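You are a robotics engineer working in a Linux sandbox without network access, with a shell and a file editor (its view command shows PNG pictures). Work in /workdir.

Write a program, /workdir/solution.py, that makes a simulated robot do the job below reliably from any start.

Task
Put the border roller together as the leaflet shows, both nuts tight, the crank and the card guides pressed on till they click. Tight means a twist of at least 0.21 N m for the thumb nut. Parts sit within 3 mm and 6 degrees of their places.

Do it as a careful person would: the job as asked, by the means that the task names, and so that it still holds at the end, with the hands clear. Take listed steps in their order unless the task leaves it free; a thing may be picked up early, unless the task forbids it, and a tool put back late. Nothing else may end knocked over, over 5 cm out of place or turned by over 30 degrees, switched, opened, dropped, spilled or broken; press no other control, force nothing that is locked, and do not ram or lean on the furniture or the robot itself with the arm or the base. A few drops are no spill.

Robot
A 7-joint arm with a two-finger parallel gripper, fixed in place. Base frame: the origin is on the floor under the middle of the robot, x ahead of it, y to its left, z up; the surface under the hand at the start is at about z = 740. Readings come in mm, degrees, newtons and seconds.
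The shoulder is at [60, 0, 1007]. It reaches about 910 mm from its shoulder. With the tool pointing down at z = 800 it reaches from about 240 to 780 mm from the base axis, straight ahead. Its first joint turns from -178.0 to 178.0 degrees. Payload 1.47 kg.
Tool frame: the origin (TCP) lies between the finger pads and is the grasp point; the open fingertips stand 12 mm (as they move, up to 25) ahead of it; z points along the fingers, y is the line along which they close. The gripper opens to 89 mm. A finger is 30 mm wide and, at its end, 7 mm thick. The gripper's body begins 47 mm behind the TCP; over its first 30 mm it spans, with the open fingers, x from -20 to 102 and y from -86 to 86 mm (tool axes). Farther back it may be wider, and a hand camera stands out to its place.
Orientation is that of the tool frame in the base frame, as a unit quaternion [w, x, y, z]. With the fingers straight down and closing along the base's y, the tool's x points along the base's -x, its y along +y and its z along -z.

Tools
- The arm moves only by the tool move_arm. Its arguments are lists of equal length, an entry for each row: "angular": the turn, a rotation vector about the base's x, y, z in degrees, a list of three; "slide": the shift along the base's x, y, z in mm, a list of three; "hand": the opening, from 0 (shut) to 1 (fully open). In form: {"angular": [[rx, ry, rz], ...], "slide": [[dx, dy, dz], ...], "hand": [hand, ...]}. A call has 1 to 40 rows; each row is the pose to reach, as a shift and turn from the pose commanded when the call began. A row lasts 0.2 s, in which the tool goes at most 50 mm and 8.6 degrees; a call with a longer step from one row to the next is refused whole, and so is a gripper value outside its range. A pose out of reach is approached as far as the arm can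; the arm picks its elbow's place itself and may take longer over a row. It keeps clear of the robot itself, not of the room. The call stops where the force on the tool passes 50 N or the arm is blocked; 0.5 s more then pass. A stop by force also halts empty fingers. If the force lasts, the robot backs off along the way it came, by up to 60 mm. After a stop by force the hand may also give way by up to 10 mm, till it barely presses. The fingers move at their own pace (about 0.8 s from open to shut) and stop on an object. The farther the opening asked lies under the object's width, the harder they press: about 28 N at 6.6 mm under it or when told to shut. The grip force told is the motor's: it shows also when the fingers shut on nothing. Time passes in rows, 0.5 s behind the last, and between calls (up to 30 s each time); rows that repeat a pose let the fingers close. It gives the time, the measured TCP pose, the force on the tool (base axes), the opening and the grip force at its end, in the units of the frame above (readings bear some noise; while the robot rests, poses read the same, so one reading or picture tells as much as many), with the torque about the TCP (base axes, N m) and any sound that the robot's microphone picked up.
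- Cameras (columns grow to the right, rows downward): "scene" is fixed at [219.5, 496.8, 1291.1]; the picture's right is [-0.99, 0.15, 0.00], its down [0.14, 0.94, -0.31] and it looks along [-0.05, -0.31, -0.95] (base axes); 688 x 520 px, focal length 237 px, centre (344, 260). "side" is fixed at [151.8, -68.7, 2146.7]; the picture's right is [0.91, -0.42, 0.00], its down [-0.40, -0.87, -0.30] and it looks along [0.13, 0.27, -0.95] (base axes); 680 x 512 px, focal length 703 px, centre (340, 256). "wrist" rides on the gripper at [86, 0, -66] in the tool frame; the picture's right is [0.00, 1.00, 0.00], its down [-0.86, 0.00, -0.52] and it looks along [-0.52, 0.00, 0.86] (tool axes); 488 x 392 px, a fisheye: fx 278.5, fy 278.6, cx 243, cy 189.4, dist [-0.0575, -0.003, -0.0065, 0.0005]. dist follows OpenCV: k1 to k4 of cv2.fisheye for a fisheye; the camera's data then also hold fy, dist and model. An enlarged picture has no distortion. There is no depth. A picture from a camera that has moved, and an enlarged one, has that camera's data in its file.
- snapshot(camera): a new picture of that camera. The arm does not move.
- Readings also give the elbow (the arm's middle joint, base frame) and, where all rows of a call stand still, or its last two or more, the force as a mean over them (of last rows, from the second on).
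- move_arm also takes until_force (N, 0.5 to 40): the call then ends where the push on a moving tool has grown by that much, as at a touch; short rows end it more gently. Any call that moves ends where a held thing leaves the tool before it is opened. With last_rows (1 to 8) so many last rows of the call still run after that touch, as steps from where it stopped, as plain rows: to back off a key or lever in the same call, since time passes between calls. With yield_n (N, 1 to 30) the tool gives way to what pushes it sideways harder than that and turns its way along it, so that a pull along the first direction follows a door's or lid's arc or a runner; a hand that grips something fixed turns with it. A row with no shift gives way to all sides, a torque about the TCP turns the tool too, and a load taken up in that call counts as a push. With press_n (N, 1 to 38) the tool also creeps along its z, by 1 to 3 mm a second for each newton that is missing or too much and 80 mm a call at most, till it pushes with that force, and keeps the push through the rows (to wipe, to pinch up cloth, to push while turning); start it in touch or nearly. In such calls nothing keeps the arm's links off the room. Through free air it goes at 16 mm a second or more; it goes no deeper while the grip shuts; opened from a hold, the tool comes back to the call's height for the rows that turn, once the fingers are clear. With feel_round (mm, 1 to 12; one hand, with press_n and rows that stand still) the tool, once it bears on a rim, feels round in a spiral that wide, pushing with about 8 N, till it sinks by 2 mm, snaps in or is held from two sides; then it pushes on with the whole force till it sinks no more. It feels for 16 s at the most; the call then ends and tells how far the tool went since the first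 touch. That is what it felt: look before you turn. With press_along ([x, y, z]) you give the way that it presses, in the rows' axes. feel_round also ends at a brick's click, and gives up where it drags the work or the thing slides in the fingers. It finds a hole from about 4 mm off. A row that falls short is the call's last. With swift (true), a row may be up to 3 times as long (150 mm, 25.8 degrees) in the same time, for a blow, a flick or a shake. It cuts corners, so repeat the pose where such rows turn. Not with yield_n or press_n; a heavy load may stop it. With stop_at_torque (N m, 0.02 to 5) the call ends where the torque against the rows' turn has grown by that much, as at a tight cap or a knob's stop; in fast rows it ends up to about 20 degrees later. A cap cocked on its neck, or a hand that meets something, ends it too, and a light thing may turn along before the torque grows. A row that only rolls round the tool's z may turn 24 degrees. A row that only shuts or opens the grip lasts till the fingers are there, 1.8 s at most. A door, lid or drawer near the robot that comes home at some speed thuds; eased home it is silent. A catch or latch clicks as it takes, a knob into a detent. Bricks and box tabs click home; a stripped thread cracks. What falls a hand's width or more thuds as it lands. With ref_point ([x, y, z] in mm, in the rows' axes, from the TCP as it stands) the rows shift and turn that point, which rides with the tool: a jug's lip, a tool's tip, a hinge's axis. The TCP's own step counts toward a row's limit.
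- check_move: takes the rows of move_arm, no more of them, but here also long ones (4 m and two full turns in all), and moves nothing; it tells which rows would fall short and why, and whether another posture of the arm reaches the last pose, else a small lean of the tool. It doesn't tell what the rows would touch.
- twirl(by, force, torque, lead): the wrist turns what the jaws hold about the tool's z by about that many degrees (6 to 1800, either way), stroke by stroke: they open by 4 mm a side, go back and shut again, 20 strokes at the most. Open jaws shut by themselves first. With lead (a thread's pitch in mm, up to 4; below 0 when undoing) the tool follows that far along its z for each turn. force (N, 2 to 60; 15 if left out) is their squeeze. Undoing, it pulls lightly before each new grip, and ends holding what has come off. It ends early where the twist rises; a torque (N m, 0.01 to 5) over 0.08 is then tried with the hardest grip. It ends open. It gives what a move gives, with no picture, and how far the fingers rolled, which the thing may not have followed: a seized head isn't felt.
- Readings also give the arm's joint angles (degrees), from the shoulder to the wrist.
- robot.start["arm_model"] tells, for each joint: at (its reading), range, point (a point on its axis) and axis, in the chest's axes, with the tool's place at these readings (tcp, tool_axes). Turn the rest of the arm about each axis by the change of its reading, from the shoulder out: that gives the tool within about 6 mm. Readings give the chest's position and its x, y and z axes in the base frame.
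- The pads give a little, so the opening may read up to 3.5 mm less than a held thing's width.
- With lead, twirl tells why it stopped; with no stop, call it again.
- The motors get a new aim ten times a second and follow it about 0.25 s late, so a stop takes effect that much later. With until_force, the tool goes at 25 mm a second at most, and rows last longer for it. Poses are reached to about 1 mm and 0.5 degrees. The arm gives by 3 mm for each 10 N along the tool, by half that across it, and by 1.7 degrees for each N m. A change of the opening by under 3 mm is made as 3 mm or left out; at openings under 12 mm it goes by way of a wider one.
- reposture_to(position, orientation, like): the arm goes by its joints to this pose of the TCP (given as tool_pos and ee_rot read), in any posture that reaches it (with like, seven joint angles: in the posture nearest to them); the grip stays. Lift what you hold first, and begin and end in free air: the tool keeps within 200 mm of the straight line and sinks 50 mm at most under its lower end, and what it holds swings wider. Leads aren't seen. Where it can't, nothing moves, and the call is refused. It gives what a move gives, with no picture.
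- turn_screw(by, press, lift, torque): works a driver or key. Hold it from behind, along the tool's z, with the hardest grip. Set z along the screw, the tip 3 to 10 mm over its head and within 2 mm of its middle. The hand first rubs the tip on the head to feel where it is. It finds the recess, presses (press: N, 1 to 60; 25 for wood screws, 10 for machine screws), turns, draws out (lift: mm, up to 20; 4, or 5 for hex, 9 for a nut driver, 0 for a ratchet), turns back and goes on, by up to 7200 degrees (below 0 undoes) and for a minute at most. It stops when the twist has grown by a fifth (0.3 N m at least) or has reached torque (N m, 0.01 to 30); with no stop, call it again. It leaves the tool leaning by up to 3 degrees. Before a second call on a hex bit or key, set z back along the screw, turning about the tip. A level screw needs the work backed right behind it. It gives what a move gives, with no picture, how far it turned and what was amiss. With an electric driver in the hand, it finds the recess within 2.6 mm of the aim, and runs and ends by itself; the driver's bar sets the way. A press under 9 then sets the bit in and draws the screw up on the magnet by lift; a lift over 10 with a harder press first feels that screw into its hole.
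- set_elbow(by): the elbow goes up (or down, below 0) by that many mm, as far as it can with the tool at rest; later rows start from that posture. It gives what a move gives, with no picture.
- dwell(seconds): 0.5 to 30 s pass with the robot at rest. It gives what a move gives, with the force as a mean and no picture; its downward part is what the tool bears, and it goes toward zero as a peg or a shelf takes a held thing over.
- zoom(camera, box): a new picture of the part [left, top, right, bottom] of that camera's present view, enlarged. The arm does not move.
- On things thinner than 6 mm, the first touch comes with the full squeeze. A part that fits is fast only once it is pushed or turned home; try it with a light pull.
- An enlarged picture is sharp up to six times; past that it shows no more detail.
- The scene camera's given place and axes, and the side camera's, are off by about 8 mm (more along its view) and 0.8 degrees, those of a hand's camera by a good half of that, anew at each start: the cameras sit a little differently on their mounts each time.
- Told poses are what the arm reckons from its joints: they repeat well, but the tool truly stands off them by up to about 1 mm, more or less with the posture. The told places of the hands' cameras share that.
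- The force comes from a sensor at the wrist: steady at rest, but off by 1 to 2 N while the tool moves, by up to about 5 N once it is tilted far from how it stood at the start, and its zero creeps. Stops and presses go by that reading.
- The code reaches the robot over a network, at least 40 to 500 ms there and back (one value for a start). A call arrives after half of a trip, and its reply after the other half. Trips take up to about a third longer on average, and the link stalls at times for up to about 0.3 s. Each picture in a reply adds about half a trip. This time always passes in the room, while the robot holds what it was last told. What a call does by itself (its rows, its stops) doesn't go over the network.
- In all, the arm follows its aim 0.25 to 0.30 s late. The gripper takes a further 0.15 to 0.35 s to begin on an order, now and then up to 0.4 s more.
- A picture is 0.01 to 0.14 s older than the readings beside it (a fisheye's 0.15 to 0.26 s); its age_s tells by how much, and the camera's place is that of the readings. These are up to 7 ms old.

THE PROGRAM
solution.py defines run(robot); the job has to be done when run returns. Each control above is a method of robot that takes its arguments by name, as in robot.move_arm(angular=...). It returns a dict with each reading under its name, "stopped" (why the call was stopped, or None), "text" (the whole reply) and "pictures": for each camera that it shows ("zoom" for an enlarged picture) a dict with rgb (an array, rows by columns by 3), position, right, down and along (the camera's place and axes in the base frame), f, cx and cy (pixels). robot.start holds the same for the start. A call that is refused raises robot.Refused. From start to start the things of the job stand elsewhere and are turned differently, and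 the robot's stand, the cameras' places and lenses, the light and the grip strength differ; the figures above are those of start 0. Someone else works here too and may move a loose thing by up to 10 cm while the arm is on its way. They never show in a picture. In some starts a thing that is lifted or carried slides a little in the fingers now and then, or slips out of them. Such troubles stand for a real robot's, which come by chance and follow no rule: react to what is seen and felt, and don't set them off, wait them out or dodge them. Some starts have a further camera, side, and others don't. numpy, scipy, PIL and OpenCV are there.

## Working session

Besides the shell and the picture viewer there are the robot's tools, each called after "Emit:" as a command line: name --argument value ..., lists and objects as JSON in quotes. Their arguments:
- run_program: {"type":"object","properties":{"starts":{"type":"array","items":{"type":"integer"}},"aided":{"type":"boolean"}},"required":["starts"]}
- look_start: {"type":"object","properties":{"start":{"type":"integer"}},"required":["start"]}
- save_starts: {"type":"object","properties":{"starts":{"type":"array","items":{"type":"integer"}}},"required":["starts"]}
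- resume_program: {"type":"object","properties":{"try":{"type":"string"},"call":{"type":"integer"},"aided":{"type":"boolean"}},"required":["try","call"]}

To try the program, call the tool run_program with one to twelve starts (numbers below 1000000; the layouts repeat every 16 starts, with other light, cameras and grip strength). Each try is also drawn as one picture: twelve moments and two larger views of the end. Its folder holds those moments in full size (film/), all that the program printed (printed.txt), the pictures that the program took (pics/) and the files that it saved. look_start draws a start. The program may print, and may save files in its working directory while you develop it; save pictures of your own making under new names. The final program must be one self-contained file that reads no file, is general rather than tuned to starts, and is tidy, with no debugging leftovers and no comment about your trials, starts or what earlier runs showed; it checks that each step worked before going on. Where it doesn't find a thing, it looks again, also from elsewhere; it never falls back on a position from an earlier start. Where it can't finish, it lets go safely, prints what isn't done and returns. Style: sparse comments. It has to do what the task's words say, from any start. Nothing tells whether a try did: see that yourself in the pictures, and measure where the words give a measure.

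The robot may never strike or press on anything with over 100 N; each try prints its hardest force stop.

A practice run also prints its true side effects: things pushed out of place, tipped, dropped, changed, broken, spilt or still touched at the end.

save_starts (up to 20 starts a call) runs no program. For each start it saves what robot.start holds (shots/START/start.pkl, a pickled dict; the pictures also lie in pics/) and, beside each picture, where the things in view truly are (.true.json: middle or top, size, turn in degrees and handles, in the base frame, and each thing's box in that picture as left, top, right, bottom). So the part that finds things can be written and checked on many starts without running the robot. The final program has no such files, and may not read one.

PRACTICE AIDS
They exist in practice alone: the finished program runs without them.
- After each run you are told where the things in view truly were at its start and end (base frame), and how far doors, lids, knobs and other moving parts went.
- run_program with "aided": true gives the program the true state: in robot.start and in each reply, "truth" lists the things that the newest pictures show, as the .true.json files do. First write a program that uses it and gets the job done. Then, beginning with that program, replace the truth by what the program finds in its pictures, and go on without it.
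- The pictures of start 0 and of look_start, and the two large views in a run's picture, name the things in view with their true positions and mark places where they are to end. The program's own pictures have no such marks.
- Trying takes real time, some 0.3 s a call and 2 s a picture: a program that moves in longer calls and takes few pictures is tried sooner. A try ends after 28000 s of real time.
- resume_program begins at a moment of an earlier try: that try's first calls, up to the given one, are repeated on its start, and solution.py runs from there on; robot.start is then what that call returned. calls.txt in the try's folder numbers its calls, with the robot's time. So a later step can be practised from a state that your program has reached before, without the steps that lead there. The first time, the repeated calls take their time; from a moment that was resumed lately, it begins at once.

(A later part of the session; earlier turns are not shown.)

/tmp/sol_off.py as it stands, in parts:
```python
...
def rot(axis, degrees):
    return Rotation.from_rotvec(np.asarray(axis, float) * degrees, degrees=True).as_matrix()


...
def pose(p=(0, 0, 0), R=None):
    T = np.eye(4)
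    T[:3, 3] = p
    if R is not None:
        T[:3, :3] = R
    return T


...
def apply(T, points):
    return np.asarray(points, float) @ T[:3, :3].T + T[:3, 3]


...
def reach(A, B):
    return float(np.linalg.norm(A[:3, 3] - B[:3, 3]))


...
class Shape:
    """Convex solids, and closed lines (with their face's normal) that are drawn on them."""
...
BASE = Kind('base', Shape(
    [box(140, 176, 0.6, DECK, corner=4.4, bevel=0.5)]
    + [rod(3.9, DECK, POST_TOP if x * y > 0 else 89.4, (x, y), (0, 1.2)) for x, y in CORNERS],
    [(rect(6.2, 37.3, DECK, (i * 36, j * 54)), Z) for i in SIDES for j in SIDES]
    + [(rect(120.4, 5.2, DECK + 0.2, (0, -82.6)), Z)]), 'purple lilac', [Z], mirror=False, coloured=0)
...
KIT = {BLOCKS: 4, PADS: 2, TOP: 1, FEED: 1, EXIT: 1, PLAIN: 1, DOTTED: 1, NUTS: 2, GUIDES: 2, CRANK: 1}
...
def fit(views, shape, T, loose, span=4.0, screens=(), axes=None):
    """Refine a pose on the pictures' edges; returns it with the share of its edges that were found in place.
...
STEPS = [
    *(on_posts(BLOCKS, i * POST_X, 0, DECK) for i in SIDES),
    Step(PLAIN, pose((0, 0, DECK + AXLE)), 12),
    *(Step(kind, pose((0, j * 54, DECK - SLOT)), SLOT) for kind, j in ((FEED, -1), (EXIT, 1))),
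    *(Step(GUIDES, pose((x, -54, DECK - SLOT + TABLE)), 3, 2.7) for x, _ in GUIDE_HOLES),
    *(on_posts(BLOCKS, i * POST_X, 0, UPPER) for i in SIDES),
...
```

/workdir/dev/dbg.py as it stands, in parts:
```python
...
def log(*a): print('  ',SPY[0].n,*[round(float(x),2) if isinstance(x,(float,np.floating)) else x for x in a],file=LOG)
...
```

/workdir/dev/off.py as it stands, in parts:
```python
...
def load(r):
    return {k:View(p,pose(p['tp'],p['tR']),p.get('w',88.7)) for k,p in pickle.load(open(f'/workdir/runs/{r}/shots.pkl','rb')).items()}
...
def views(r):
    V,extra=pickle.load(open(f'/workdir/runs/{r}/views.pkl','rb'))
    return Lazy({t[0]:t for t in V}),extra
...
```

```bash
cd /workdir/dev; cat p8_job.py; cat check.py
```

```text
# ---------------------------------------------------------------- the job

TWIST, PITCH = 0.28, 1.25


@dataclass
class Step:
    """A part and its pose on the base.

    entry: how far short of that pose it first meets anything.
    proud: how far short of it the part stands before it is pressed or screwed home.
    """
    kind: Kind
    place: np.ndarray
    entry: float
    proud: float = 0.0

    @property
    def way(self):
        return X if self.kind is CRANK else Z

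    def poses(self):
        """The poses, all as good as each other, that the fingers can bring the part to."""
        T = shifted(self.place, self.proud * self.way)
        return [T @ turn(X, 90 * side) for side in SIDES] if self.kind is CRANK else self.kind.variants(T)


def on_posts(kind, x, y, z, proud=0.0):
    return Step(kind, pose((x, y, z)), POST_TOP - z - proud, proud)


UPPER, LID, AXLE = DECK + BLOCK, DECK + 2 * BLOCK, NOTCH + 5.7
STEPS = [
    *(on_posts(BLOCKS, i * POST_X, 0, DECK) for i in SIDES),
    Step(PLAIN, pose((0, 0, DECK + AXLE)), 12),
    *(Step(kind, pose((0, j * 54, DECK - SLOT)), SLOT) for kind, j in ((FEED, -1), (EXIT, 1))),
    *(Step(GUIDES, pose((x, -54, DECK - SLOT + TABLE)), 3, 2.7) for x, _ in GUIDE_HOLES),
    *(on_posts(BLOCKS, i * POST_X, 0, UPPER) for i in SIDES),
    Step(DOTTED, pose((0, 0, UPPER + AXLE)), 12),
    *(on_posts(PADS, i * POST_X, 0, LID) for i in SIDES),
    on_posts(TOP, 0, 0, LID + PAD),
    *(on_posts(NUTS, i * POST_X, i * POST_Y, LID + PAD + BRIDGE, 8) for i in SIDES),
    Step(CRANK, pose((65, 0, UPPER + AXLE), rot(X, -90)), 16)]


class Job(Handler):
    brought = kept = False

    def way(self, step):
        return self.base[:3, :3] @ step.way

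    def place_for(self, step, grip, width):
        """The easiest tool pose that mounts the part with this grip, and its cost."""
        obstacles = self.obstacles()
        poses = [self.base @ T @ grip for T in step.poses() if (T @ grip)[2, 2] < 0]
        return self.easiest(poses, (0, 15, step.entry + 8, step.entry + 30),
                            lambda T: self.clear(T, width + 7, 0.3, obstacles))

    def play(self, kind):
        """How a mounted part stands off its place, in the base's axes."""
        place = next(T for mounted, T in self.mounted if mounted is kind)
        T = self.base @ place
        view = self.arm.view_of(apply(T, rect(86, 44, TABLE) if kind is FEED else along_x(rod(13, 40, 81))), 5)
        screens = [screen for screen in self.fixed() + self.in_hand() if screen[0] is not kind.shape]
        found, share = fit([view], kind.shape, T, (1.5, 1.5, 0.2, 0.1, 0.1, 0.7), 2.5, screens)
        log('play', round(share, 2), offset(T, found))
        note(kind, [view], found, 'play')
        return inv(self.base) @ found @ inv(place) if share > 0.4 else np.eye(4)

    def line_up(self, step, goal, aside):
        """Hold the part just short of its goal on the base; returns the tool pose that takes it there."""
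        arm, spin = self.arm, step.kind.spin
        for _ in range(3):
            self.check_held()
            if not self.check_base():
                raise Mishap('the base is not where it was')
            play = self.play(FEED) if step.kind is GUIDES else self.play(DOTTED) if step.kind is CRANK else np.eye(4)
            if spin is not None:
                R = (inv(self.base) @ arm.T @ self.held.T)[:3, :3]
                goal = pose(goal[:3, 3], swing(R @ spin, goal[:3, :3] @ spin) @ R)
            tool, way = self.base @ play @ goal @ inv(self.held.T), self.way(step)
            sight = (tool @ self.held.T)[:3, 3] - apply(tool, arm.mount[:3])
            tool = shifted(tool, aside * unit(sight - way * (sight @ way)))
            hover = shifted(tool, (step.entry + 6) * way)
            far, turned = apart(arm.T, hover)
            if turned > 25 or not self.clear(tool, arm.width, -0.8, self.fixed()):
                raise Mishap(f'the {step.kind.name} sits badly in the fingers')
            arm.settle(hover)
            if far < 4 and turned < 3:
                break
        return tool

    def bring(self, step):
        """Carry the part to just short of its place; returns the pose on the base that it is to take."""
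        arm, way = self.arm, self.way(step)
        tool, _ = self.place_for(step, inv(self.held.T), arm.width)
        if tool is None:
            raise Mishap(f'the {step.kind.name} sits badly in the fingers')
        hover = shifted(tool, (step.entry + 8) * way)
        above = max(0, self.floor + POST_TOP + 8 - self.held.kind.bottom(hover @ self.held.T))
        self.travel(shifted(hover, above * Z))
        if above > 1 and arm.feel(-above * Z, 6):
            raise Mishap('something is in the way')
        return inv(self.base) @ tool @ self.held.T

    def seat(self, step, goal):
        """Slide the part home, feeling for the way in where it catches."""
        arm = self.arm

        def short():
            return (arm.T[:3, 3] - tool[:3, 3]) @ way

        for aside in (0, 1.2, -1.2, 2.4, -2.4):
            tool, way = self.line_up(step, goal, aside), self.way(step)
            log('hover', aside, offset(tool, shifted(arm.T, -short() * way)))
            arm.feel(-(short() + (1 if step.kind is GUIDES else 3)) * way, 12)
            log('seat', short(), arm.force, arm.sounds)
            if short() > 1.2 and step.kind is GUIDES:
                arm.feel(-3 * way, 8, 1.5)
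                log('again', short(), arm.force)
            elif short() > 2:
                arm.rows([arm.T] * 3, press_n=10, feel_round=2.5, press_along=(-way).tolist())
                log('felt', short(), arm.force, said(arm.reading))
                if 2 < short() < step.entry - 2:
                    arm.feel(-(short() + 3) * way, 12)
                    log('on', short())
            if short() < (1.2 if step.kind is GUIDES else 2):
                if step.kind is CRANK and 'snap' not in arm.sounds and not arm.feel(-6 * way, 18, 1.5):
                    if 'snap' not in arm.sounds:
                        raise Mishap('the crank met no shaft')
                if arm.force @ way > 4:
                    arm.rows([shifted(arm.T, min(0.25 * arm.force @ way, 3) * way)] * 2)
                return
            arm.line(shifted(arm.T, (step.entry + 8 - short()) * way), 6)
        raise Mishap(f'the {step.kind.name} does not go into its place')

    def press(self, step):
        """Push a guide or the crank home with the shut fingers."""
        arm, way, T = self.arm, self.way(step), self.base @ step.place
        if step.kind is GUIDES:
            poses = [grip_pose(apply(T, 16 * Z), rot(Z, a) @ X, -Z, 0, 0) for a in range(0, 360, 15)]
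        else:
            poses = [grip_pose(apply(T, 30 * X), side * way, -Z, 0, 5) for side in SIDES]
        obstacles, back = self.obstacles(), (step.entry + step.proud + 5) * way
        start, _ = self.easiest([shifted(P, back) for P in poses], (0, 40, 80), lambda P: self.clear(P, 0, 4, obstacles))
        if start is None:
            raise Mishap(f'there is no room to press the {step.kind.name}')
        self.travel(shifted(start, 80 * Z))
        arm.jaws(0)
        arm.go(start)
        arm.settle(start)
        for force in (10, 18, 26):
            arm.feel(-((arm.T[:3, 3] - start[:3, 3] + back) @ way + 10) * way, force, 2.5)
            short = (arm.T[:3, 3] - start[:3, 3] + back) @ way
            log('press', short, arm.sounds)
            if 'snap' in arm.sounds or short < -3:
                break
        arm.line(shifted(arm.T, 10 * way), 5)
        arm.rise(50)
        if 'snap' not in arm.sounds and not -1.5 < short < 1:
            raise Mishap(f'the {step.kind.name} did not click')

    def tighten(self, step):
        """Spin a nut down its post until the twist rises."""
        arm = self.arm
        grip, width = NUTS.grips[0]
        if self.held is None:
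            tool, _ = self.place_for(step, grip, width)
            if tool is None:
                raise Mishap('there is no room to turn the thumb nut')
            self.travel(shifted(tool, 30 * Z), width + 12)
            arm.settle(shifted(tool, 30 * Z))
            arm.feel(-33 * Z, 4)
        home = (self.base @ step.place @ grip)[2, 3]
        self.held = arm.gripped = stopped = None
        for _ in range(6):
            stopped = arm.call('twirl', by=1800, force=20, torque=TWIST, lead=PITCH)
            log('twirl', arm.T[2, 3] - home, said(arm.reading))
            if stopped or arm.T[2, 3] < home - 6:
                break
        arm.opening = arm.width / FULL_WIDTH
        self.let_go(width + 14)
        self.check_base()
        if 'torque asked' not in (stopped or '') or not self.sits(step, near=True, home=True):
            raise Mishap('the thumb nut is not tight')

    def seen_at(self, step, view, lift):
        """The part's pose and the share of its edges found, sought at a distance short of its place."""
        kind, T = step.kind, self.base @ shifted(step.place, lift * step.way)
        starts = [T @ turn(X, a) for a in range(-90, 91, 15)] if kind is CRANK else [T]
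        loose = (1.5, 1.5, 2.5, 3, 3, 3)
        return max((fit([view], kind.shape, P, loose, 3, self.fixed()) for P in starts), key=lambda f: f[1])

    def sits(self, step, near, home=False):
        """Whether the part is seen in its place, or ready to be pressed or screwed home."""
        kind, T = step.kind, self.base @ step.place
        for yaw in ([None] if near else []) + [140, 230, 40]:
            if yaw is not None:
                self.arm.jaws(FULL_WIDTH)
                self.travel(self.vantage(kind.middle(T), 200, self.bearing(T[:3, 3]) + yaw, 55))
            view = self.arm.view_of(apply(T, kind.shape.vertices), 12)
            slack = 0 if home else step.entry - 4 if kind is CRANK else step.proud
            found, share = max((self.seen_at(step, view, lift) for lift in np.arange(0, slack + 2, 4)),
                               key=lambda f: f[1])
            off = apply(inv(self.base), found[:3, 3]) - step.place[:3, 3]
            off -= step.way * np.clip(off @ step.way, 0, slack)
            colour = self.shows_colour(view, kind, found)
            log('sits', yaw, share, colour, off, kind.miss(found, T)[1])
            note(kind, [view], found, 'sits')
            if kind is DOTTED and stub_contrast([view], found) <= max(1, stub_contrast([view], found @ turn(Z, 180))):
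                log('stub', stub_contrast([view], found), stub_contrast([view], found @ turn(Z, 180)))
                continue
            seen = share > (0.58 if kind in (DOTTED, CRANK) else 0.7) and colour > (0.24 if kind in (BLOCKS, CRANK) else 0.6)
            if seen and np.linalg.norm(off) < 2.5 and (kind is CRANK or kind.miss(found, T)[1] < 5 + slack):
                return True
        return False

    def mount(self, step):
        arm, kind, self.brought = self.arm, step.kind, False
        if self.held is None:
            self.fetch(kind, [self.place_for(step, *grip)[1] for grip in kind.grips])
        goal, self.brought = self.bring(step), True
        arm.sounds.clear()
        self.seat(step, goal)
        if kind is not NUTS:
            self.let_go(arm.width + 7)
            if 'snap' not in arm.sounds and not self.sits(step, near=True):
                raise Mishap(f'the {kind.name} is not in its place')

    def fasten(self, step):
        if step.kind is NUTS:
            self.tighten(step)
        elif step.kind in (GUIDES, CRANK) and 'snap' not in self.arm.sounds:
            self.press(step)

    def get_clear(self, step):
        """Draw back from whatever the hand was at, and see whether it still holds its part."""
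        arm = self.arm
        arm.gripped = None
        if self.held:
            width = arm.width
            arm.rows([arm.T] * 4)
            if min(width, arm.width) < self.held_width - min(6, self.held_width / 2):
                self.held = None
            elif step.kind is CRANK and reach(arm.T @ self.held.T, self.base @ step.place) < step.entry + 3:
                arm.feel((step.entry + 5) * self.way(step), 10)
        height = self.floor + POST_TOP + 70 - arm.T[2, 3]
        for _ in range(3):
            if height > 0 and arm.feel(height * Z, 15) and self.held:
                self.held = None
                arm.jaws(arm.width + 10)
            height = min(self.floor + POST_TOP + 68 - arm.T[2, 3], height)
        if self.held:
            arm.gripped = arm.width

    def recover(self, step):
        """Draw back and take stock; returns whether the step's part has come to its place anyhow."""
        arm = self.arm
        where = arm.T[:3, 3]
        self.get_clear(step)
        if not self.held:
            arm.jaws(FULL_WIDTH)
        self.refind_base()
        if self.held:
            self.kept, self.brought = self.brought and not self.kept, False
            if not self.kept:
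                self.put_aside()
            return False
        self.lost_at = where
        if self.brought and self.sits(step, near=False):
            return True
        self.look_round(where)
        if np.linalg.norm((where - self.base[:3, 3])[:2]) < 170:
            self.search_near(step.kind, self.base[:3, 3])
        return False

    def do(self, step):
        """One step of the leaflet, taken up again after mishaps."""
        troubled = False
        self.arm.sounds.clear()
        self.searches, self.kept = 0, False
        for attempt in range(12):
            try:
                if not (troubled and self.recover(step)):
                    self.mount(step)
                self.fasten(step)
                self.mounted.append((step.kind, step.place))
                return
            except Mishap as mishap:
                log('MISHAP', mishap, traceback.format_exc().count('\n'), [f.name for f in traceback.extract_tb(mishap.__traceback__)][1:])
                troubled = mishap
        raise troubled

    def get_ready(self):
        for attempt in range(4):
            try:
                self.calibrate(attempt)
                return self.survey()
            except Mishap as mishap:
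                log('MISHAP', mishap)
                if attempt == 3:
                    raise
                self.arm.rise(max(0, self.floor + 200 - self.arm.T[2, 3]))

    def withdraw(self):
        """Leave the hand empty and well over the bench."""
        arm = self.arm
        if self.held:
            try:
                self.get_clear(STEPS[len(self.mounted)])
                if self.held:
                    self.put_aside()
            except Mishap:
                arm.gripped = None
                arm.feel(-250 * Z, 3)
                self.let_go(arm.width + 10)
        arm.rise(max(0, self.floor + 220 - arm.T[2, 3]))


def run(robot):
    job = Job(robot)
    try:
        job.get_ready()
        for step in STEPS:
            job.do(step)
        print('The border roller is assembled.')
    except (Mishap, Stuck, robot.Refused) as trouble:
        print(f'Stopped: {trouble}. Not done:', ', '.join(step.kind.name for step in STEPS[len(job.mounted):]))
    job.withdraw()
import sys,glob,re
for d in sorted(glob.glob(f'/workdir/runs/{sys.argv[1]}_*')):
    L=open(d+'/log.txt').read().split('\n'); step='-'; out=[]
    for l in L:
        if l.startswith('STEP'): step=l.split()[1]; last=l
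        m=re.search(r'(MISHAP \D{10,34}|HEARD.*|REFUSED.{0,40}|no grip|no grasp|touched \S+|nudge|on base \S+|stray \S+|moved\?|STOP .{0,60}|felt \S+|Traceback|Error.*)',l)
        if m and 'held thing left' not in l: out.append(f'{step}/{l.split()[0]}:{m.group(1)}')
    print(d.split('/')[-1],last.split()[-2],'; '.join(out))
```

```bash
cd /workdir/dev; python3 check.py 032; echo; sed -n '/STEP 4/,/STEP 7/p' ../runs/032_start114/log.txt | cut -c1-230
```

```text
032_start108 623 4/165:HEARD thud; 4/165:MISHAP the part slipped out of the finger; 10/512:felt -1.11; 11/535:felt -0.97
032_start109 710 8/356:moved?; 8/365:moved?; 11/586:moved?
032_start110 637 2/145:stray 0.52; 2/166:stray 0.78; 4/276:felt 0.53; 5/289:nudge; 11/542:felt -0.74
032_start111 721 4/257:felt -0.26; 9/449:moved?; 9/456:moved?; 9/466:touched 3.93; 9/513:stray 0.7; 9/523:moved?; 14/689:moved?
032_start112 621 0/71:felt 5.64; 1/97:felt 5.47; 4/182:felt 0.59; 10/405:felt 0.39; 14/530:moved?; 14/585:felt -0.73; 14/603:MISHAP the thumb nut is not tight 
032_start113 572 3/139:felt 0.31; 6/261:MISHAP the part slipped out of the finger; 11/460:felt 0.49; 12/488:felt 1.05; 13/504:MISHAP the part slipped out of the finger
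032_start114 609 1/91:MISHAP the part slipped out of the finger; 5/238:MISHAP the base is not where it was ; 6/300:HEARD thud; 6/300:MISHAP the part slipped out of the finger; 6/318:on base 0.79; 10/493:felt -1.54
032_start115 603 8/305:moved?; 12/509:moved?; 12/516:moved?; 12/523:moved?
032_start116 570 4/191:felt -0.77; 5/228:touched 7.62
032_start117 791 3/127:moved?; 4/201:MISHAP the part slipped out of the finger; 4/252:moved?; 4/278:stray 0.75; 4/316:MISHAP the part slipped out of the finger; 10/642:felt -0.26; 11/666:felt -0.34; 14/747:HEARD thud; 14/747:MISHAP the part slipped out of the finger
032_start118 534 10/426:felt -0.62; 11/449:felt -0.5
032_start119 473 0/67:felt 5.87; 10/361:felt -0.37; 11/382:felt -0.05

STEP 4 exit table 163 49
   169 examine exit table [0.83, 0.83] (0, 0.00023089487069253388) [237.63 531.83 766.13]
   174 take True lean 0 0.71 [ 0.55 -1.56  0.01 -0.   -0.    0.1 ] [237.89 533.46 766.13]
   178 gripped 44.0 [ 0.55 -0.02 -0.25  0.28  0.16 -0.01]
   185 held [-0.35 -0.76 -0.61  0.   -0.28 -0.32] 0.92 [-0.3  -0.76 -0.68  0.02 -0.27 -0.32]
   186 base 0.8 [ 0.77  1.5   0.02 -0.   -0.01 -0.03]
   188 hover 0 [-0.22 -0.14 -0.   -0.24  0.12  0.22]
   189 seat 0.31 [-1.1 -1.5  5.7] []
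   193 sits None 1.0 0.98 [0.77 0.01 0.63] 0.2
STEP 5 card guide 193 52
   197 examine card guide [1.0, 1.0] (0, 1.7075472925031877e-06) [321.25 363.65 753.04]
   203 take False lean 0 0.89 [ 0.   -1.45  0.63 -0.9   0.   -0.  ] [322.68 364.15 753.05]
   207 gripped 14.0 [-0.48  0.01 -0.01 -0.06  0.15  0.12]
   213 held [-0.11 -0.31 -0.05  0.   -0.   -0.02] 0.93 [-1.93 -0.76 -0.41 -0.   -0.16 -0.02]
   215 laid -0.57
   221 examine card guide [0.99, 0.99] (0, 1.7011319387290263e-05) [288.07 443.61 753.04]
   227 take True lean 65 0.98 [ 0.01  1.37 -0.31 -0.07  0.02  0.  ] [289.41 444.04 753.05]
   230 gripped 13.5 [ 0.08 -0.36 -0.04  0.2   0.12 -0.08]
   237 held [-0.56 -0.87 -0.28 -0.   -0.01  0.03] 1.0 [-0.27 -0.91 -0.68 -0.03  1.96  0.05]
   238 base 0.45 [ 0.58  0.41  0.04 -0.   -0.   -0.48]
   238 MISHAP the base is not where it was 13 ['mount', 'seat', 'line_up']
   243 base 0.84 [-0.45 -0.35  0.02 -0.    0.   -0.17]
   247 held [ 0.01  0.1   0.01 -0.    0.05  0.02] 1.0 [ 0.38  0.09 -0.39 -0.03  2.04  0.04]
   248 base 0.64 [ 0.39  0.06  0.03 -0.01 -0.    0.1 ]
   249 play 0.71 [ 0.06 -0.65  0.19 -0.03 -0.03  0.08]
   251 hover 0 [ 0.44 -0.03 -0.2  -0.05  0.17  0.11]
   252 seat 0.21 [-0.3 -0.1  0.9] []
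   255 sits None 1.0 1.0 [ 0.52 -0.74  0.07] 0.31
   261 press 0.6 ['snap']
STEP 6 card guide 263 57
   268 examine card guide [1.0, 1.0] (0, 2.3272184538673578e-05) [366.98 570.79 753.04]
   272 take False lean 0 1.0 [ 0.01 -0.18 -1.4   0.54 -0.   -0.  ] [367.96 569.76 753.06]
   275 gripped 13.5 [ 0.19 -0.02 -0.02 -0.11  0.03 -0.27]
   279 held [-0.27 -0.82 -0.21 -0.   -0.02  0.02] 0.99 [ 0.26 -0.97 -0.74 -0.    0.08  0.03]
   281 laid -0.29
   287 examine card guide [0.97, 0.97] (0, 1.548605131859321e-05) [286.76 445.46 753.04]
   293 take True lean 65 0.99 [ 0.01  1.38  0.12 -0.12  0.01  0.  ] [287.9  446.26 753.05]
   297 gripped 13.5 [ 0.06 -0.15 -0.33  0.01 -0.02  0.01]
   300 STOP reposture_to the held thing left the tool; the commanded pose is now the measured one [362.5, 441.9, 892.9] 0.0
   300 HEARD thud
   300 MISHAP the part slipped out of the fingers 18 ['mount', 'bring', 'travel', 'swing_to', 'call']
   306 base 0.79 [-0.51 -0.11  0.01 -0.    0.   -0.09]
   318 on base 0.79 [363.14 395.81 753.89] (0, 1.9478100473635622)
   322 examine card guide [1.0, 1.0] (0, 4.094554566467037e-06) [363.46 397.91 753.04]
   328 take False lean 5 1.0 [ 0.    1.44  1.04 -0.04  0.01  0.  ] [364.48 396.46 753.05]
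   331 gripped 13.5 [-0.11  0.27 -0.17  0.03  0.03  0.02]
   338 held [-0.96 -0.66 -0.27 -0.    0.05  0.02] 0.99 [-0.42 -0.81 -1.82 -0.   -4.87 -0.06]
   341 laid -0.06
   348 examine card guide [0.99, 0.99] (0, 2.398177073107052e-05) [286.87 443.76 753.04]
   354 take True lean 65 0.98 [ 0.01  1.12  0.2  -0.02  0.01  0.  ] [287.75 444.5  753.05]
   358 gripped 13.5 [ 0.26  0.17 -0.36  0.02 -0.05  0.15]
   365 held [ 0.02 -0.83 -0.06  0.   -0.01 -0.01] 0.99 [ 0.17 -0.84 -0.31  0.02  1.83 -0.02]
   366 base 0.58 [ 0.56  0.6   0.03 -0.   -0.    0.09]
   367 play 0.77 [-0.29 -0.52  0.13 -0.02 -0.    0.2 ]
   369 hover 0 [ 0.28 -0.18 -0.13 -0.25 -0.19  0.37]
   370 seat -0.08 [ 0.1 -1.   2.3] []
   373 sits None 1.0 1.0 [-0.15 -1.02  0.2 ] 0.33
   378 press 0.7 ['snap']
STEP 7 bearing block 380 76
```

```bash
cd /workdir/dev; sed -n '/STEP 13/,/STEP 15/p' ../runs/032_start112/log.txt | cut -c1-420
```

```text
STEP 13 thumb nut 466 65
   471 examine thumb nut [0.79, 0.81] (0, 1.893761558392725e-05) [462.75 -34.93 755.17]
   476 take False lean 0 0.84 [ 0.66 -0.18  1.1  -0.16 -0.08 -0.75] [463.39 -35.09 756.27]
   480 gripped 30.0 [ 0.25 -0.35  0.23 -0.31  0.03  0.04]
   486 held [-0.65 -0.59 -0.19 -0.   -0.01 -0.01] 0.83 [-2.38 -0.62  1.04 -0.07 -1.27 -0.01]
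   488 laid 0.72
   496 examine thumb nut [1.0, 1.0] (0, 9.621540352629896e-06) [207.18 480.13 755.17]
   502 take True lean 0 0.91 [-0.38 -0.28  0.79 -0.45  0.02 -1.78] [206.76 480.21 755.97]
   506 gripped 29.2 [-0.18  0.12  0.12 -0.17 -0.11 -0.09]
   511 held [-0.28 -0.35 -0.14  0.   -0.11  0.  ] 0.95 [-0.56 -0.39  0.09  0.04 -0.78  0.  ]
   512 base 0.9 [ 0.01  0.52  0.    0.   -0.    0.02]
   513 hover 0 [ 0.19  0.4  -0.    0.29 -0.18  0.  ]
   514 seat 0.03 [-2.8 -1.9  6.2] []
   516 twirl 4.51 fingers rolled: 1030.0 | strokes: 7 {'fingers rolled': 1030.0, 'strokes': 7}
   517 twirl 1.51 fingers rolled: 920.0 | strokes: 6 {'fingers rolled': 920.0, 'strokes': 6}
   518 twirl 0.61 fingers rolled: 232.0 | strokes: 4 | stopped: the twist at the wrist rose to the torque asked for {'fingers rolled': 232.0, 'strokes': 4}
   521 base 0.83 [ 0.16 -0.27  0.02  0.   -0.    0.08]
   522 sits None 0.98 0.99 [-0.05  0.27  0.84] 0.48
STEP 14 thumb nut 522 71
   526 examine thumb nut [0.88, 0.87] (0, 3.2285741401093425e-05) [480.22  32.57 755.18]
   530 moved? 0.09 [-1.62  0.98  0.   -0.   -0.    0.09]
   534 examine thumb nut [0.08] (0, 1.7075472925031877e-06) [480.47  34.31 762.02]
   567 examine thumb nut [0.78, 0.78] (0, 5.29270803484083e-05) [425.25  46.29 755.18]
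   571 take True lean 0 0.78 [ 0.05 -0.46  0.   -0.    0.    1.05] [425.31  45.83 755.18]
   574 gripped 30.0 [-0.21 -0.35  0.11 -0.07 -0.15 -0.06]
   579 held [-0.28 -0.38 -0.27  0.   -0.19 -0.  ] 0.91 [-0.46 -0.42 -0.15  0.01 -0.97  0.  ]
   580 base 0.81 [ 0.65  0.22  0.02 -0.   -0.   -0.34]
   583 hover 0 [ 0.11 -0.15  0.   -0.02 -0.09  0.11]
   584 seat 5.17 [ 0.1  0.7 -0.1] []
   585 felt -0.73 [0.4 0.3 0.6] the tool went since the first touch: [-2.0, -0.4, -0.4] | stopped in row 3: it sank and bears again, or is held from two sides; the commanded pose is now the measured one {'the tool went since the first touch': [-2.0, -0.4, -0.4]}
   586 twirl 4.31 fingers rolled: 1040.0 | strokes: 7 {'fingers rolled': 1040.0, 'strokes': 7}
   587 twirl 1.41 fingers rolled: 890.0 | strokes: 6 {'fingers rolled': 890.0, 'strokes': 6}
   588 twirl 0.91 fingers rolled: 232.0 | strokes: 4 | stopped: the twist at the wrist rose to the torque asked for {'fingers rolled': 232.0, 'strokes': 4}
   591 base 0.74 [-6.95  0.48  0.05 -0.   -0.    0.77]
   592 sits None 0.41 0.85 [-1.28 -0.36 -0.24] 0.74
   596 sits 140 0.14 0.87 [0.46 0.53 0.15] 0.24
   599 sits 230 0.16 0.71 [-0.15  0.93 -1.03] 0.34
   603 sits 40 0.1 0.93 [ 0.49 -0.15  1.12] 0.21
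   603 MISHAP the thumb nut is not tight 10 ['fasten', 'tighten']
   607 base 0.67 [ 5.81 -0.57  0.04  0.   -0.   -0.04]
   610 sits 140 0.99 0.97 [-0.2  -0.14  0.  ] 0.47
   617 twirl 4.51 fingers rolled: 1.0 | strokes: 2 | stopped: the twist at the wrist rose to the torque asked for {'fingers rolled': 1.0, 'strokes': 2}
   620 base 0.75 [-0.6   0.26  0.03 -0.   -0.   -0.02]
   621 sits None 0.99 0.99 [0.04 0.08 1.06] 0.23
STEP 15 crank 621 83
```

```bash
cd /workdir/dev; grep -E "STEP| base | cal" ../runs/032_start114/log.txt | cut -c1-150; sed -n '/STEP 0/,/STEP 2/p' ../runs/032_start112/log.txt | cut -c1-330;  sed -n '/STEP 0/,/STEP 1 /p' ../runs/032_start119/log.txt | cut -c1-330
```

```text
   25 cal [0.9, 0.88, 0.82, 0.86, 0.81, 0.8] [ 90.29  -3.76 -66.94  -0.32   0.07  -0.63] [432.63 335.61 745.94] 0.18
   47 cal [ 90.28  -3.74 -67.1   -0.33   0.08  -0.61] [432.6  335.6  746.12] 134.08 30.67
STEP 0 bearing block 47 31
   65 base 0.87 [ 0.33  1.34 -0.04  0.    0.   -0.05]
STEP 1 bearing block 70 33
   88 base 0.82 [-0.46 -1.73  0.03  0.01  0.    0.08]
   99 base 0.44 [ 2.36  0.85 -0.01  0.    0.   -2.93]
   101 base 0.78 [-0.96  0.5  -0.01 -0.    0.   -0.06]
   102 base 0.83 [ 0.08 -0.03 -0.02 -0.01  0.   -0.03]
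STEP 2 plain roller 105 39
   129 base 0.73 [-0.06  0.36  0.1  -0.02  0.01  0.07]
STEP 3 feed table 135 43
   152 base 0.6 [-0.37 -1.86  0.04 -0.   -0.    0.15]
   157 base 0.74 [ 0.05  0.31  0.07  0.01  0.   -0.04]
STEP 4 exit table 163 49
   186 base 0.8 [ 0.77  1.5   0.02 -0.   -0.01 -0.03]
STEP 5 card guide 193 52
   238 base 0.45 [ 0.58  0.41  0.04 -0.   -0.   -0.48]
   238 MISHAP the base is not where it was 13 ['mount', 'seat', 'line_up']
   243 base 0.84 [-0.45 -0.35  0.02 -0.    0.   -0.17]
   248 base 0.64 [ 0.39  0.06  0.03 -0.01 -0.    0.1 ]
STEP 6 card guide 263 57
   306 base 0.79 [-0.51 -0.11  0.01 -0.    0.   -0.09]
   318 on base 0.79 [363.14 395.81 753.89] (0, 1.9478100473635622)
   366 base 0.58 [ 0.56  0.6   0.03 -0.   -0.    0.09]
STEP 7 bearing block 380 76
   400 base 0.91 [-0.35 -0.98 -0.01 -0.   -0.    0.02]
STEP 8 bearing block 408 78
   429 base 0.93 [-0.2   0.54  0.02 -0.    0.    0.07]
STEP 9 dotted roller 437 80
   464 base 0.89 [ 0.22 -1.31 -0.   -0.    0.    0.02]
STEP 10 pressure pad 470 83
   488 base 0.89 [-0.01  0.7   0.    0.   -0.   -0.11]
STEP 11 pressure pad 496 84
   517 base 0.81 [-0.28  0.17  0.04 -0.   -0.    0.04]
STEP 12 top bridge 525 86
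   541 base 0.71 [ 0.24 -0.88 -0.02 -0.   -0.    0.18]
STEP 13 thumb nut 547 89
   564 base 0.9 [-0.2   0.75 -0.03  0.   -0.   -0.17]
   574 base 0.86 [ 0.12  0.07  0.02 -0.    0.   -0.04]
STEP 14 thumb nut 575 90
   599 base 0.85 [-0.01  0.13  0.   -0.   -0.    0.  ]
   608 base 0.86 [ 0.67 -1.42  0.02 -0.    0.   -0.03]
STEP 15 crank 609 93
   628 base 0.96 [-0.05 -1.13 -0.01 -0.    0.    0.01]
STEP 0 bearing block 48 31
   51 examine bearing block [0.99, 0.99] (0, 8.997899354487931e-05) [ 58.87 399.17 758.53]
   54 take True lean 0 0.94 [-0.43  0.18  0.    0.   -0.   -0.08] [ 58.48 398.91 758.53]
   60 gripped 50.0 [-0.17  0.09  0.08 -0.15  0.05 -0.23]
   66 held [ 0.11 -0.55 -0.74  0.    0.08 -0.03] 0.98 [ 0.34 -0.56 -1.   -0.   -0.08 -0.05]
   67 base 0.87 [-0.13  0.55  0.06 -0.   -0.    0.  ]
   69 hover 0 [ 0.34  0.32 -0.    0.1   0.12  0.18]
   70 seat 84.74 [ 0.3  0.4 -1.6] []
   71 felt 5.64 [-0.4 -3.3 -0.8]  {}
   72 on 0.74
   75 sits None 0.98 0.38 [-0.66  0.35  0.63] 0.31
STEP 1 bearing block 75 33
   80 examine bearing block [0.97, 0.97] (0, 0.00023463712978004437) [354.91 505.99 758.52]
   83 take True lean 0 0.81 [-0.59  0.08  0.    0.   -0.    0.01] [355.43 505.69 758.53]
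   87 gripped 50.0 [ 0.31  0.29  0.08  0.07 -0.25 -0.22]
   92 held [ 0.69 -0.48 -0.57  0.01  0.08 -0.08] 0.97 [ 0.94 -0.49 -0.84  0.06 -0.11 -0.05]
   93 base 0.84 [ 0.19 -0.1  -0.01  0.   -0.   -0.05]
   95 hover 0 [-0.01  0.37  0.   -0.02  0.29 -0.16]
   96 seat 84.77 [ 0.6  0.8 -1.7] []
   97 felt 5.47 [ 0.3  0.5 -1.8] the tool went since the first touch: [-1.0, -0.5, -80.2] {'the tool went since the first touch': [-1.0, -0.5, -80.2]}
   98 on 0.67
   102 sits None 0.98 0.79 [-0.35 -0.34  0.88] 0.33
STEP 2 plain roller 102 35
STEP 0 bearing block 48 34
   51 examine bearing block [0.99, 0.99] (0, 5.1715008574058844e-05) [244.55 378.3  758.73]
   54 take True lean 0 0.97 [-0.11 -0.14  0.   -0.   -0.    0.09] [244.56 378.12 758.73]
   56 gripped 50.0 [ 0.3   0.65  0.28 -0.    0.   -0.34]
   61 held [ 0.08  0.03 -1.07 -0.    0.12  0.15] 0.95 [ 0.45  0.09 -1.51 -0.04 -0.    0.13]
   62 base 0.85 [ 0.12 -0.29  0.06 -0.   -0.01 -0.01]
   65 hover 0 [-0.4  -0.33  0.   -0.02  0.35  0.03]
   66 seat 85.67 [-0.1  0.1 -1.2] []
   67 felt 5.87 [-0.2  0.3 -0.9]  {}
   68 on 0.67
   72 sits None 0.98 0.39 [-0.15  0.03  0.81] 0.24
STEP 1 bearing block 72 36
```

```bash
cd /workdir/dev; ls ../runs/032_start114; cat ../runs/032_start114/printed.txt | head -20; cat off.py bench.py | head -120
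```

```text
calls.txt
film
film.png
log.txt
notes.pkl
pics
printed.txt
solution.py
start.pkl
state0.pkl
state1.pkl
state10.pkl
state11.pkl
state12.pkl
state13.pkl
state14.pkl
state15.pkl
state2.pkl
state3.pkl
state4.pkl
state5.pkl
state6.pkl
state7.pkl
state8.pkl
state9.pkl
views.pkl
DONE
import pickle,sys,time,glob,json
src=''.join(open(f).read()+'\n\n' for f in sorted(glob.glob('/workdir/dev/p[0-9]_*.py')))
open('/tmp/sol_off.py','w').write(src); sys.path.insert(0,'/tmp')
from sol_off import *
np.set_printoptions(suppress=True,linewidth=170,precision=2)
def load(r):
    return {k:View(p,pose(p['tp'],p['tR']),p.get('w',88.7)) for k,p in pickle.load(open(f'/workdir/runs/{r}/shots.pkl','rb')).items()}
def overlay(v,items,g=.7,screens=()):
    im=(255*(v.rgb[...,::-1]/255.)**g).astype(np.uint8).copy()
    for sh,T in items:
        e=Edges(v,sh,T,1,screens)
        if e.count:
            for q in v.project(apply(T,e.points)): cv2.circle(im,(int(q[0]*16),int(q[1]*16)),10,(0,255,0),-1,cv2.LINE_AA,4)
    return im
def P(x,y,yaw,z=746): return pose([x,y,z],rot(Z,yaw))
M0=np.array([86,0,-65.5,0,0,0.])
class Lazy(dict):
    def __getitem__(s,n):
        n,rgb,f,c,dist,frame,told,tool,w=dict.__getitem__(s,n)
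        v=View(dict(rgb=rgb if rgb.ndim==3 else cv2.imdecode(rgb,1),f=f[0],fy=f[1],cx=c[0],cy=c[1],position=told[:3,3],right=told[:3,0],down=told[:3,1],along=told[:3,2]),tool,w)
        v.c,v.dist,v.frame,v.n=c,dist,frame,n; return v
def views(r):
    V,extra=pickle.load(open(f'/workdir/runs/{r}/views.pkl','rb'))
    return Lazy({t[0]:t for t in V}),extra
def sheet(ims,cols=4,size=488):
    ims=[cv2.resize(i,None,fx=size/max(i.shape[:2]),fy=size/max(i.shape[:2]),interpolation=cv2.INTER_AREA) for i in ims]
    ims=[np.pad(i,((0,size-i.shape[0]),(0,size-i.shape[1]),(0,0))) for i in ims]
    while len(ims)%cols: ims.append(ims[0]*0)
    cv2.imwrite('/tmp/m.png',np.vstack([np.hstack(ims[i:i+cols]) for i in range(0,len(ims),cols)]))
def label(im,t): cv2.putText(im,str(t),(4,22),0,.7,(0,255,255),2); return im
import sys; sys.path.insert(0,'/workdir/dev')
from off import *
from multiprocessing import Pool
import os
def mkview(t):
    n,rgb,f,c,dist,frame,told,tool,w=t
    v=View(dict(rgb=rgb if rgb.ndim==3 else cv2.imdecode(rgb,1),f=f[0],fy=f[1],cx=c[0],cy=c[1],position=told[:3,3],right=told[:3,0],down=told[:3,1],along=told[:3,2]),tool,w)
    v.c,v.dist,v.frame,v.n=c,dist,frame,n; return v
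def truth_of(r):
    s=int(r.split('start')[1])%16
    return pickle.load(open(f'/workdir/dev/truth.pkl','rb'))[s]
def setup(r):
    s=pickle.load(open(f'/workdir/runs/{r}/state0.pkl','rb')); st=pickle.load(open(f'/workdir/runs/{r}/start.pkl','rb'))
    class R: start=st; Refused=Exception
    b=Job(R()); b.floor,b.base,b.leaflet,b.arm.mount=s['floor'],s['base'],s['leaflet'],s['mount']
    b.charts=[Chart(mkview(t),b.floor,b.fixed()) for t in s['chartviews']]
    return b,st
def one(r):
    cv2.setNumThreads(1)
    b,st=setup(r); t=time.time(); b.take_stock([th for c in b.charts for th in b.detect(c)])
    tr=st.get('truth') or truth_of(r); out=r[4:]+' %.0fs '%(time.time()-t); miss=[]; used=set()
    for k in KIT:
        out+='|'+k.name[:3]
        for x in [x for x in tr if x['name']==k.name]:
            c=[th for th in b.things if th.kind is k and np.linalg.norm(th.middle-x['centre'])<9]
            if c: out+=' %02.0f%s'%(c[0].merit*100,'r%d'%k.rest_of(c[0].T)[0] if k.rest_of(c[0].T)[0] else ''); used.add(id(c[0]))
            else: out+=' --'
            if not c or c[0].merit<0.45: miss.append((r,k.name,x['centre']))
        f=[th.merit for th in b.things if th.kind is k and id(th) not in used and (th.merit>0.38 or k is CRANK)]
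        if f: out+=' F'+','.join('%02.0f'%(m*100) for m in f)
    return out,miss
def maskpic(c):
    im=np.zeros_like(c.rgb,dtype=np.uint8)
    for k,col in dict(mat=(90,90,90),wood=(40,80,130),purple=(200,0,200),red=(0,0,255),teal=(200,200,0),yellow=(0,255,255),white=(255,255,255),black=(255,0,0),dotted=(0,255,0)).items(): im[c.masks[k]>0]=col
    return im
if __name__=='__main__':
    with Pool(2) as p: res=p.map(one,sys.argv[1:])
    miss=[]
    for o,m in res: print(o); miss+=m
    ims=[]
    for r,name,p in miss[:24]:
        b,_=setup(r); p=np.array(p,float)
        def sc(c):
            q=c.cells(p).astype(int); w=np.pad(c.seen,400)[q[1]+360:q[1]+440,q[0]+360:q[0]+440] if (q>-300).all() else np.zeros(1)
            return w.sum()
        c=max(b.charts,key=sc); q=c.cells(p).astype(int).clip(-300,1000); h=75
        cut=lambda im: np.pad(im,((500,500),(500,500),(0,0)))[q[1]+500-h:q[1]+500+h,q[0]+500-h:q[0]+500+h]
        a=cut((255*(c.rgb[...,::-1]/255)**.7).astype(np.uint8)).copy(); cv2.putText(a,r.split('start')[1]+name[:4],(2,12),0,.45,(0,255,255),1)
        ims+=[a,cut(maskpic(c))]
    if ims: sheet(ims,10,150)
```

```bash
cd /workdir/dev; sed -n '/STEP 1 /,/STEP 2/p' ../runs/032_start114/log.txt | cut -c1-250; sed -n 86,96p ../runs/032_start114/calls.txt | cut -c1-260; cat /tmp/n.py
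```

```text
STEP 1 bearing block 70 33
   76 examine bearing block [0.99, 0.99] (0, 3.2465858510792826e-05) [114.93 519.22 758.62]
   79 take True lean 0 0.98 [-0.  -0.1  0.  -0.  -0.   0. ] [114.98 519.14 758.63]
   81 gripped 50.0 [ 0.17  0.07 -0.42  0.07  0.14 -0.29]
   87 held [ 0.09 -0.55 -0.67  0.01  0.17 -0.32] 0.94 [ 0.3  -0.58 -0.89  0.06  0.21 -0.29]
   88 base 0.82 [-0.46 -1.73  0.03  0.01  0.    0.08]
   90 hover 0 [-0.35  0.06  0.   -0.16  0.04  0.02]
   91 STOP move_arm stopped in row 6: the held thing left the tool; the commanded pose is now the measured one [389.4, 373.2, 866.9] 7.5
   91 MISHAP the part slipped out of the fingers 26 ['mount', 'seat', 'feel', 'line', 'rows', 'call']
   94 STOP move_arm stopped in row 6: the held thing left the tool; the commanded pose is now the measured one [393.2, 370.2, 899.1] 0.0
   99 base 0.44 [ 2.36  0.85 -0.01  0.    0.   -2.93]
   101 base 0.78 [-0.96  0.5  -0.01 -0.    0.   -0.06]
   102 base 0.83 [ 0.08 -0.03 -0.02 -0.01  0.   -0.03]
   105 sits 140 0.96 0.25 [ 0.94 -0.3   0.24] 0.52
STEP 2 plain roller 105 39
86 166.0 s move_arm
87 166.1 s zoom
88 166.4 s zoom
89 167.8 s move_arm
90 169.1 s move_arm
91 171.5 s move_arm
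92 172.9 s move_arm
93 174.6 s move_arm
94 176.1 s move_arm
95 177.8 s move_arm
96 179.8 s move_arm
import sys; sys.path.insert(0,'/workdir/dev')
from off import *
r=sys.argv[1]; want=[int(a) for a in sys.argv[2:]]
V,_=views(r); N=pickle.load(open(f'/workdir/runs/{r}/notes.pkl','rb')); K={k.name:k for k in [*KIT,BASE]}
ims=[]
for n in want:
    items=[(K[name].shape,T) for name,ns,T,tag in N if n in ns]
    ims.append(label(overlay(V[n],items),n))
sheet(ims,min(3,len(ims)),450)
```

```bash
cd /workdir/dev; OMP_NUM_THREADS=1 python3 /tmp/n.py 032_start112 591 607 620
```

```text
(no output)
```

View /tmp/m.png

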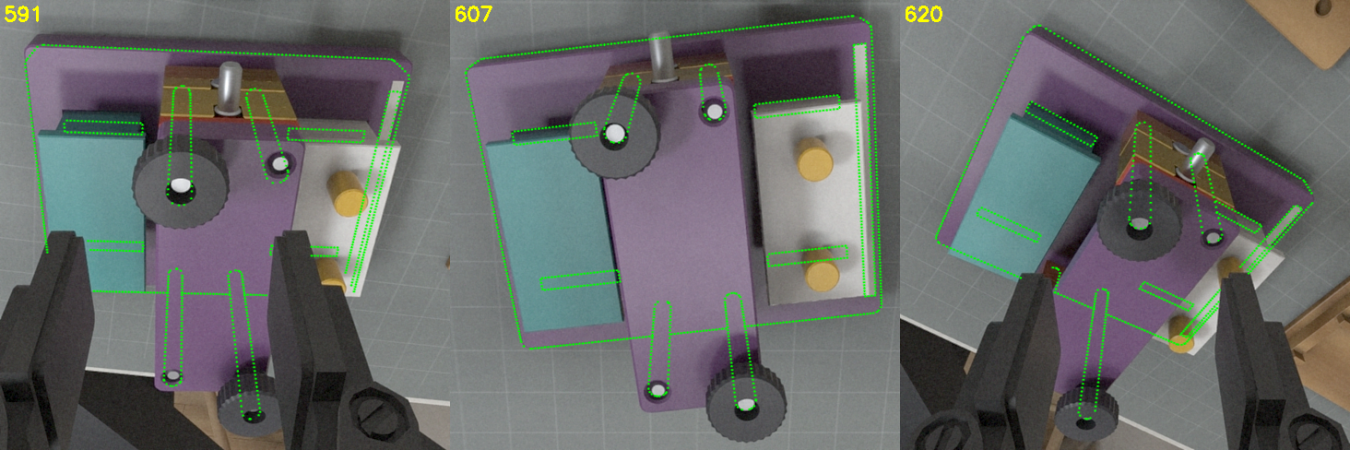

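```bash
cd /workdir/dev; cp -r /workdir/dev /tmp/dev_bak_0345; cat > /tmp/cb.py <<'E'
import sys; sys.path.insert(0,'/workdir/dev')
from off import *
from multiprocessing import Pool
import re
@lru_cache(None)
def assembly(n):
    parts=[(BASE,np.eye(4))]+[(s.kind,s.place) for s in STEPS[:n]]
    return Shape([apply(T,s) for k,T in parts for s in k.shape.solids],BASE.shape.lines)
def one(r):
    cv2.setNumThreads(1)
    V,_=views(r); N=pickle.load(open(f'/workdir/runs/{r}/notes.pkl','rb'))
    steps=[int(l.split()[-2]) for l in open(f'/workdir/runs/{r}/log.txt') if l.startswith('STEP')]
    held={ns[0]:(name,T) for name,ns,T,tag in N if tag=='held'}; K={k.name:k for k in KIT}
    out=[]; rng=np.random.default_rng(0)
    for name,ns,T,tag in N:
        if tag!='base': continue
        n=ns[0]; i=sum(s<=n for s in steps)-1; v=V[n]
        inh=[(K[held[n-1][0]].shape,held[n-1][1])] if n-1 in held else []
        loose=(3,3,.1,.03,.03,1)
        scr=[(s.kind.shape,T@s.place) for s in STEPS[:i]]+inh
        t=time.time()
        s0=fit([v],BASE.shape,T,loose,3,scr)[1]
        W=assembly(i); T1,s1=fit([v],W,T,loose,3,inh)
        others=[fit([v],W,T@pose(rot(Z,yaw)@X*far),loose,3,inh) for far in (8,16) for yaw in range(0,360,45)]
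        o=max([(s,reach(P,T1)) for P,s in others if reach(P,T1)>2.5],default=(0,0))
        out.append(f'{n}/{i}:{s0:.2f}|{s1:.2f},{reach(T,T1):.1f}|{o[0]:.2f}({time.time()-t:.0f})')
    return r+' '+' '.join(out)
if __name__=='__main__':
    with Pool(2) as p:
        for o in p.map(one,sys.argv[1:]): print(o)
E
OMP_NUM_THREADS=1 python3 /tmp/cb.py 032_start112 032_start114 032_start117 032_start110
```

```text
032_start112 67/0:0.88|0.88,0.0|0.47(0) 93/1:0.84|0.81,0.0|0.51(1) 124/2:0.81|0.81,0.1|0.48(1) 150/3:0.63|0.57,0.2|0.30(1) 179/4:0.64|0.61,0.5|0.28(1) 231/5:0.71|0.65,0.1|0.33(1) 293/6:0.59|0.61,0.1|0.31(1) 324/7:0.84|0.62,0.2|0.24(1) 352/8:0.78|0.73,0.2|0.36(1) 379/9:0.83|0.72,0.1|0.35(2) 402/10:0.81|0.59,0.2|0.29(2) 431/11:0.81|0.64,0.2|0.31(2) 434/11:0.75|0.65,0.2|0.34(2) 458/12:0.86|0.72,0.1|0.34(2) 512/13:0.91|0.64,0.1|0.39(2) 521/13:0.83|0.63,0.2|0.35(1) 580/14:0.82|0.67,0.1|0.37(3) 591/14:0.67|0.44,0.1|0.70(2) 607/14:0.83|0.76,0.1|0.44(2) 620/14:0.74|0.71,0.1|0.40(2) 640/15:0.83|0.71,0.1|0.41(2)
032_start114 65/0:0.87|0.87,0.0|0.44(0) 88/1:0.82|0.82,0.0|0.54(1) 99/1:0.45|0.44,0.0|0.78(0) 101/1:0.78|0.80,0.1|0.47(0) 102/1:0.83|0.81,0.1|0.49(0) 129/2:0.82|0.76,0.2|0.46(1) 152/3:0.59|0.53,0.1|0.28(1) 157/3:0.74|0.62,0.1|0.29(1) 186/4:0.81|0.55,0.0|0.26(1) 238/5:0.45|0.41,0.7|0.35(1) 243/5:0.81|0.67,0.1|0.38(1) 248/5:0.65|0.56,0.1|0.28(1) 306/6:0.79|0.67,0.1|0.38(1) 366/6:0.59|0.47,0.5|0.30(1) 400/7:0.92|0.65,0.0|0.36(1) 429/8:0.92|0.69,0.1|0.39(1) 464/9:0.89|0.72,0.1|0.37(2) 488/10:0.90|0.58,0.1|0.32(2) 517/11:0.82|0.61,0.1|0.31(2) 541/12:0.73|0.61,0.4|0.30(2) 564/13:0.91|0.61,0.2|0.37(2) 574/13:0.86|0.68,0.1|0.39(2) 599/14:0.85|0.63,0.1|0.36(3) 608/14:0.88|0.74,0.1|0.44(2) 628/15:0.98|0.67,0.5|0.35(2)
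032_start117 63/0:0.84|0.84,0.1|0.60(0) 90/1:0.92|0.87,0.0|0.48(1) 113/2:0.85|0.79,0.1|0.52(1) 153/3:0.79|0.78,0.2|0.40(1) 207/4:0.79|0.72,0.0|0.39(1) 322/4:0.83|0.75,0.1|0.40(1) 419/4:0.82|0.66,0.1|0.31(1) 471/5:0.78|0.72,0.1|0.47(1) 526/6:0.83|0.64,0.4|0.28(1) 562/7:0.83|0.64,0.1|0.32(1) 586/8:0.85|0.64,0.2|0.32(1) 613/9:0.74|0.62,0.2|0.38(1) 639/10:0.83|0.63,0.1|0.34(1) 662/11:0.86|0.53,0.3|0.34(1) 691/12:0.67|0.56,0.9|0.35(2) 719/13:0.87|0.65,0.3|0.40(2) 730/13:0.79|0.73,0.2|0.48(1) 753/14:0.83|0.80,0.2|0.49(2) 780/14:0.77|0.59,0.2|0.37(2) 790/14:0.59|0.68,1.8|0.47(2) 809/15:0.91|0.63,0.3|0.31(1)
032_start110 65/0:0.82|0.82,0.0|0.40(0) 93/1:0.88|0.86,0.1|0.50(0) 219/2:0.77|0.70,0.0|0.44(1) 244/3:0.85|0.79,0.0|0.37(1) 271/4:0.76|0.63,0.2|0.27(1) 337/5:0.81|0.60,0.1|0.32(1) 396/6:0.84|0.48,0.6|0.25(1) 431/7:0.89|0.65,0.2|0.29(1) 456/8:0.83|0.66,0.2|0.29(1) 484/9:0.84|0.65,0.2|0.31(1) 514/10:0.90|0.60,0.1|0.32(1) 538/11:0.77|0.50,0.1|0.30(1) 567/12:0.84|0.68,0.1|0.37(2) 594/13:0.97|0.74,0.0|0.38(2) 604/13:0.63|0.46,0.1|0.25(1) 625/14:0.89|0.62,0.1|0.34(2) 636/14:0.88|0.64,0.1|0.42(2) 655/15:0.92|0.62,0.4|0.25(1)
```

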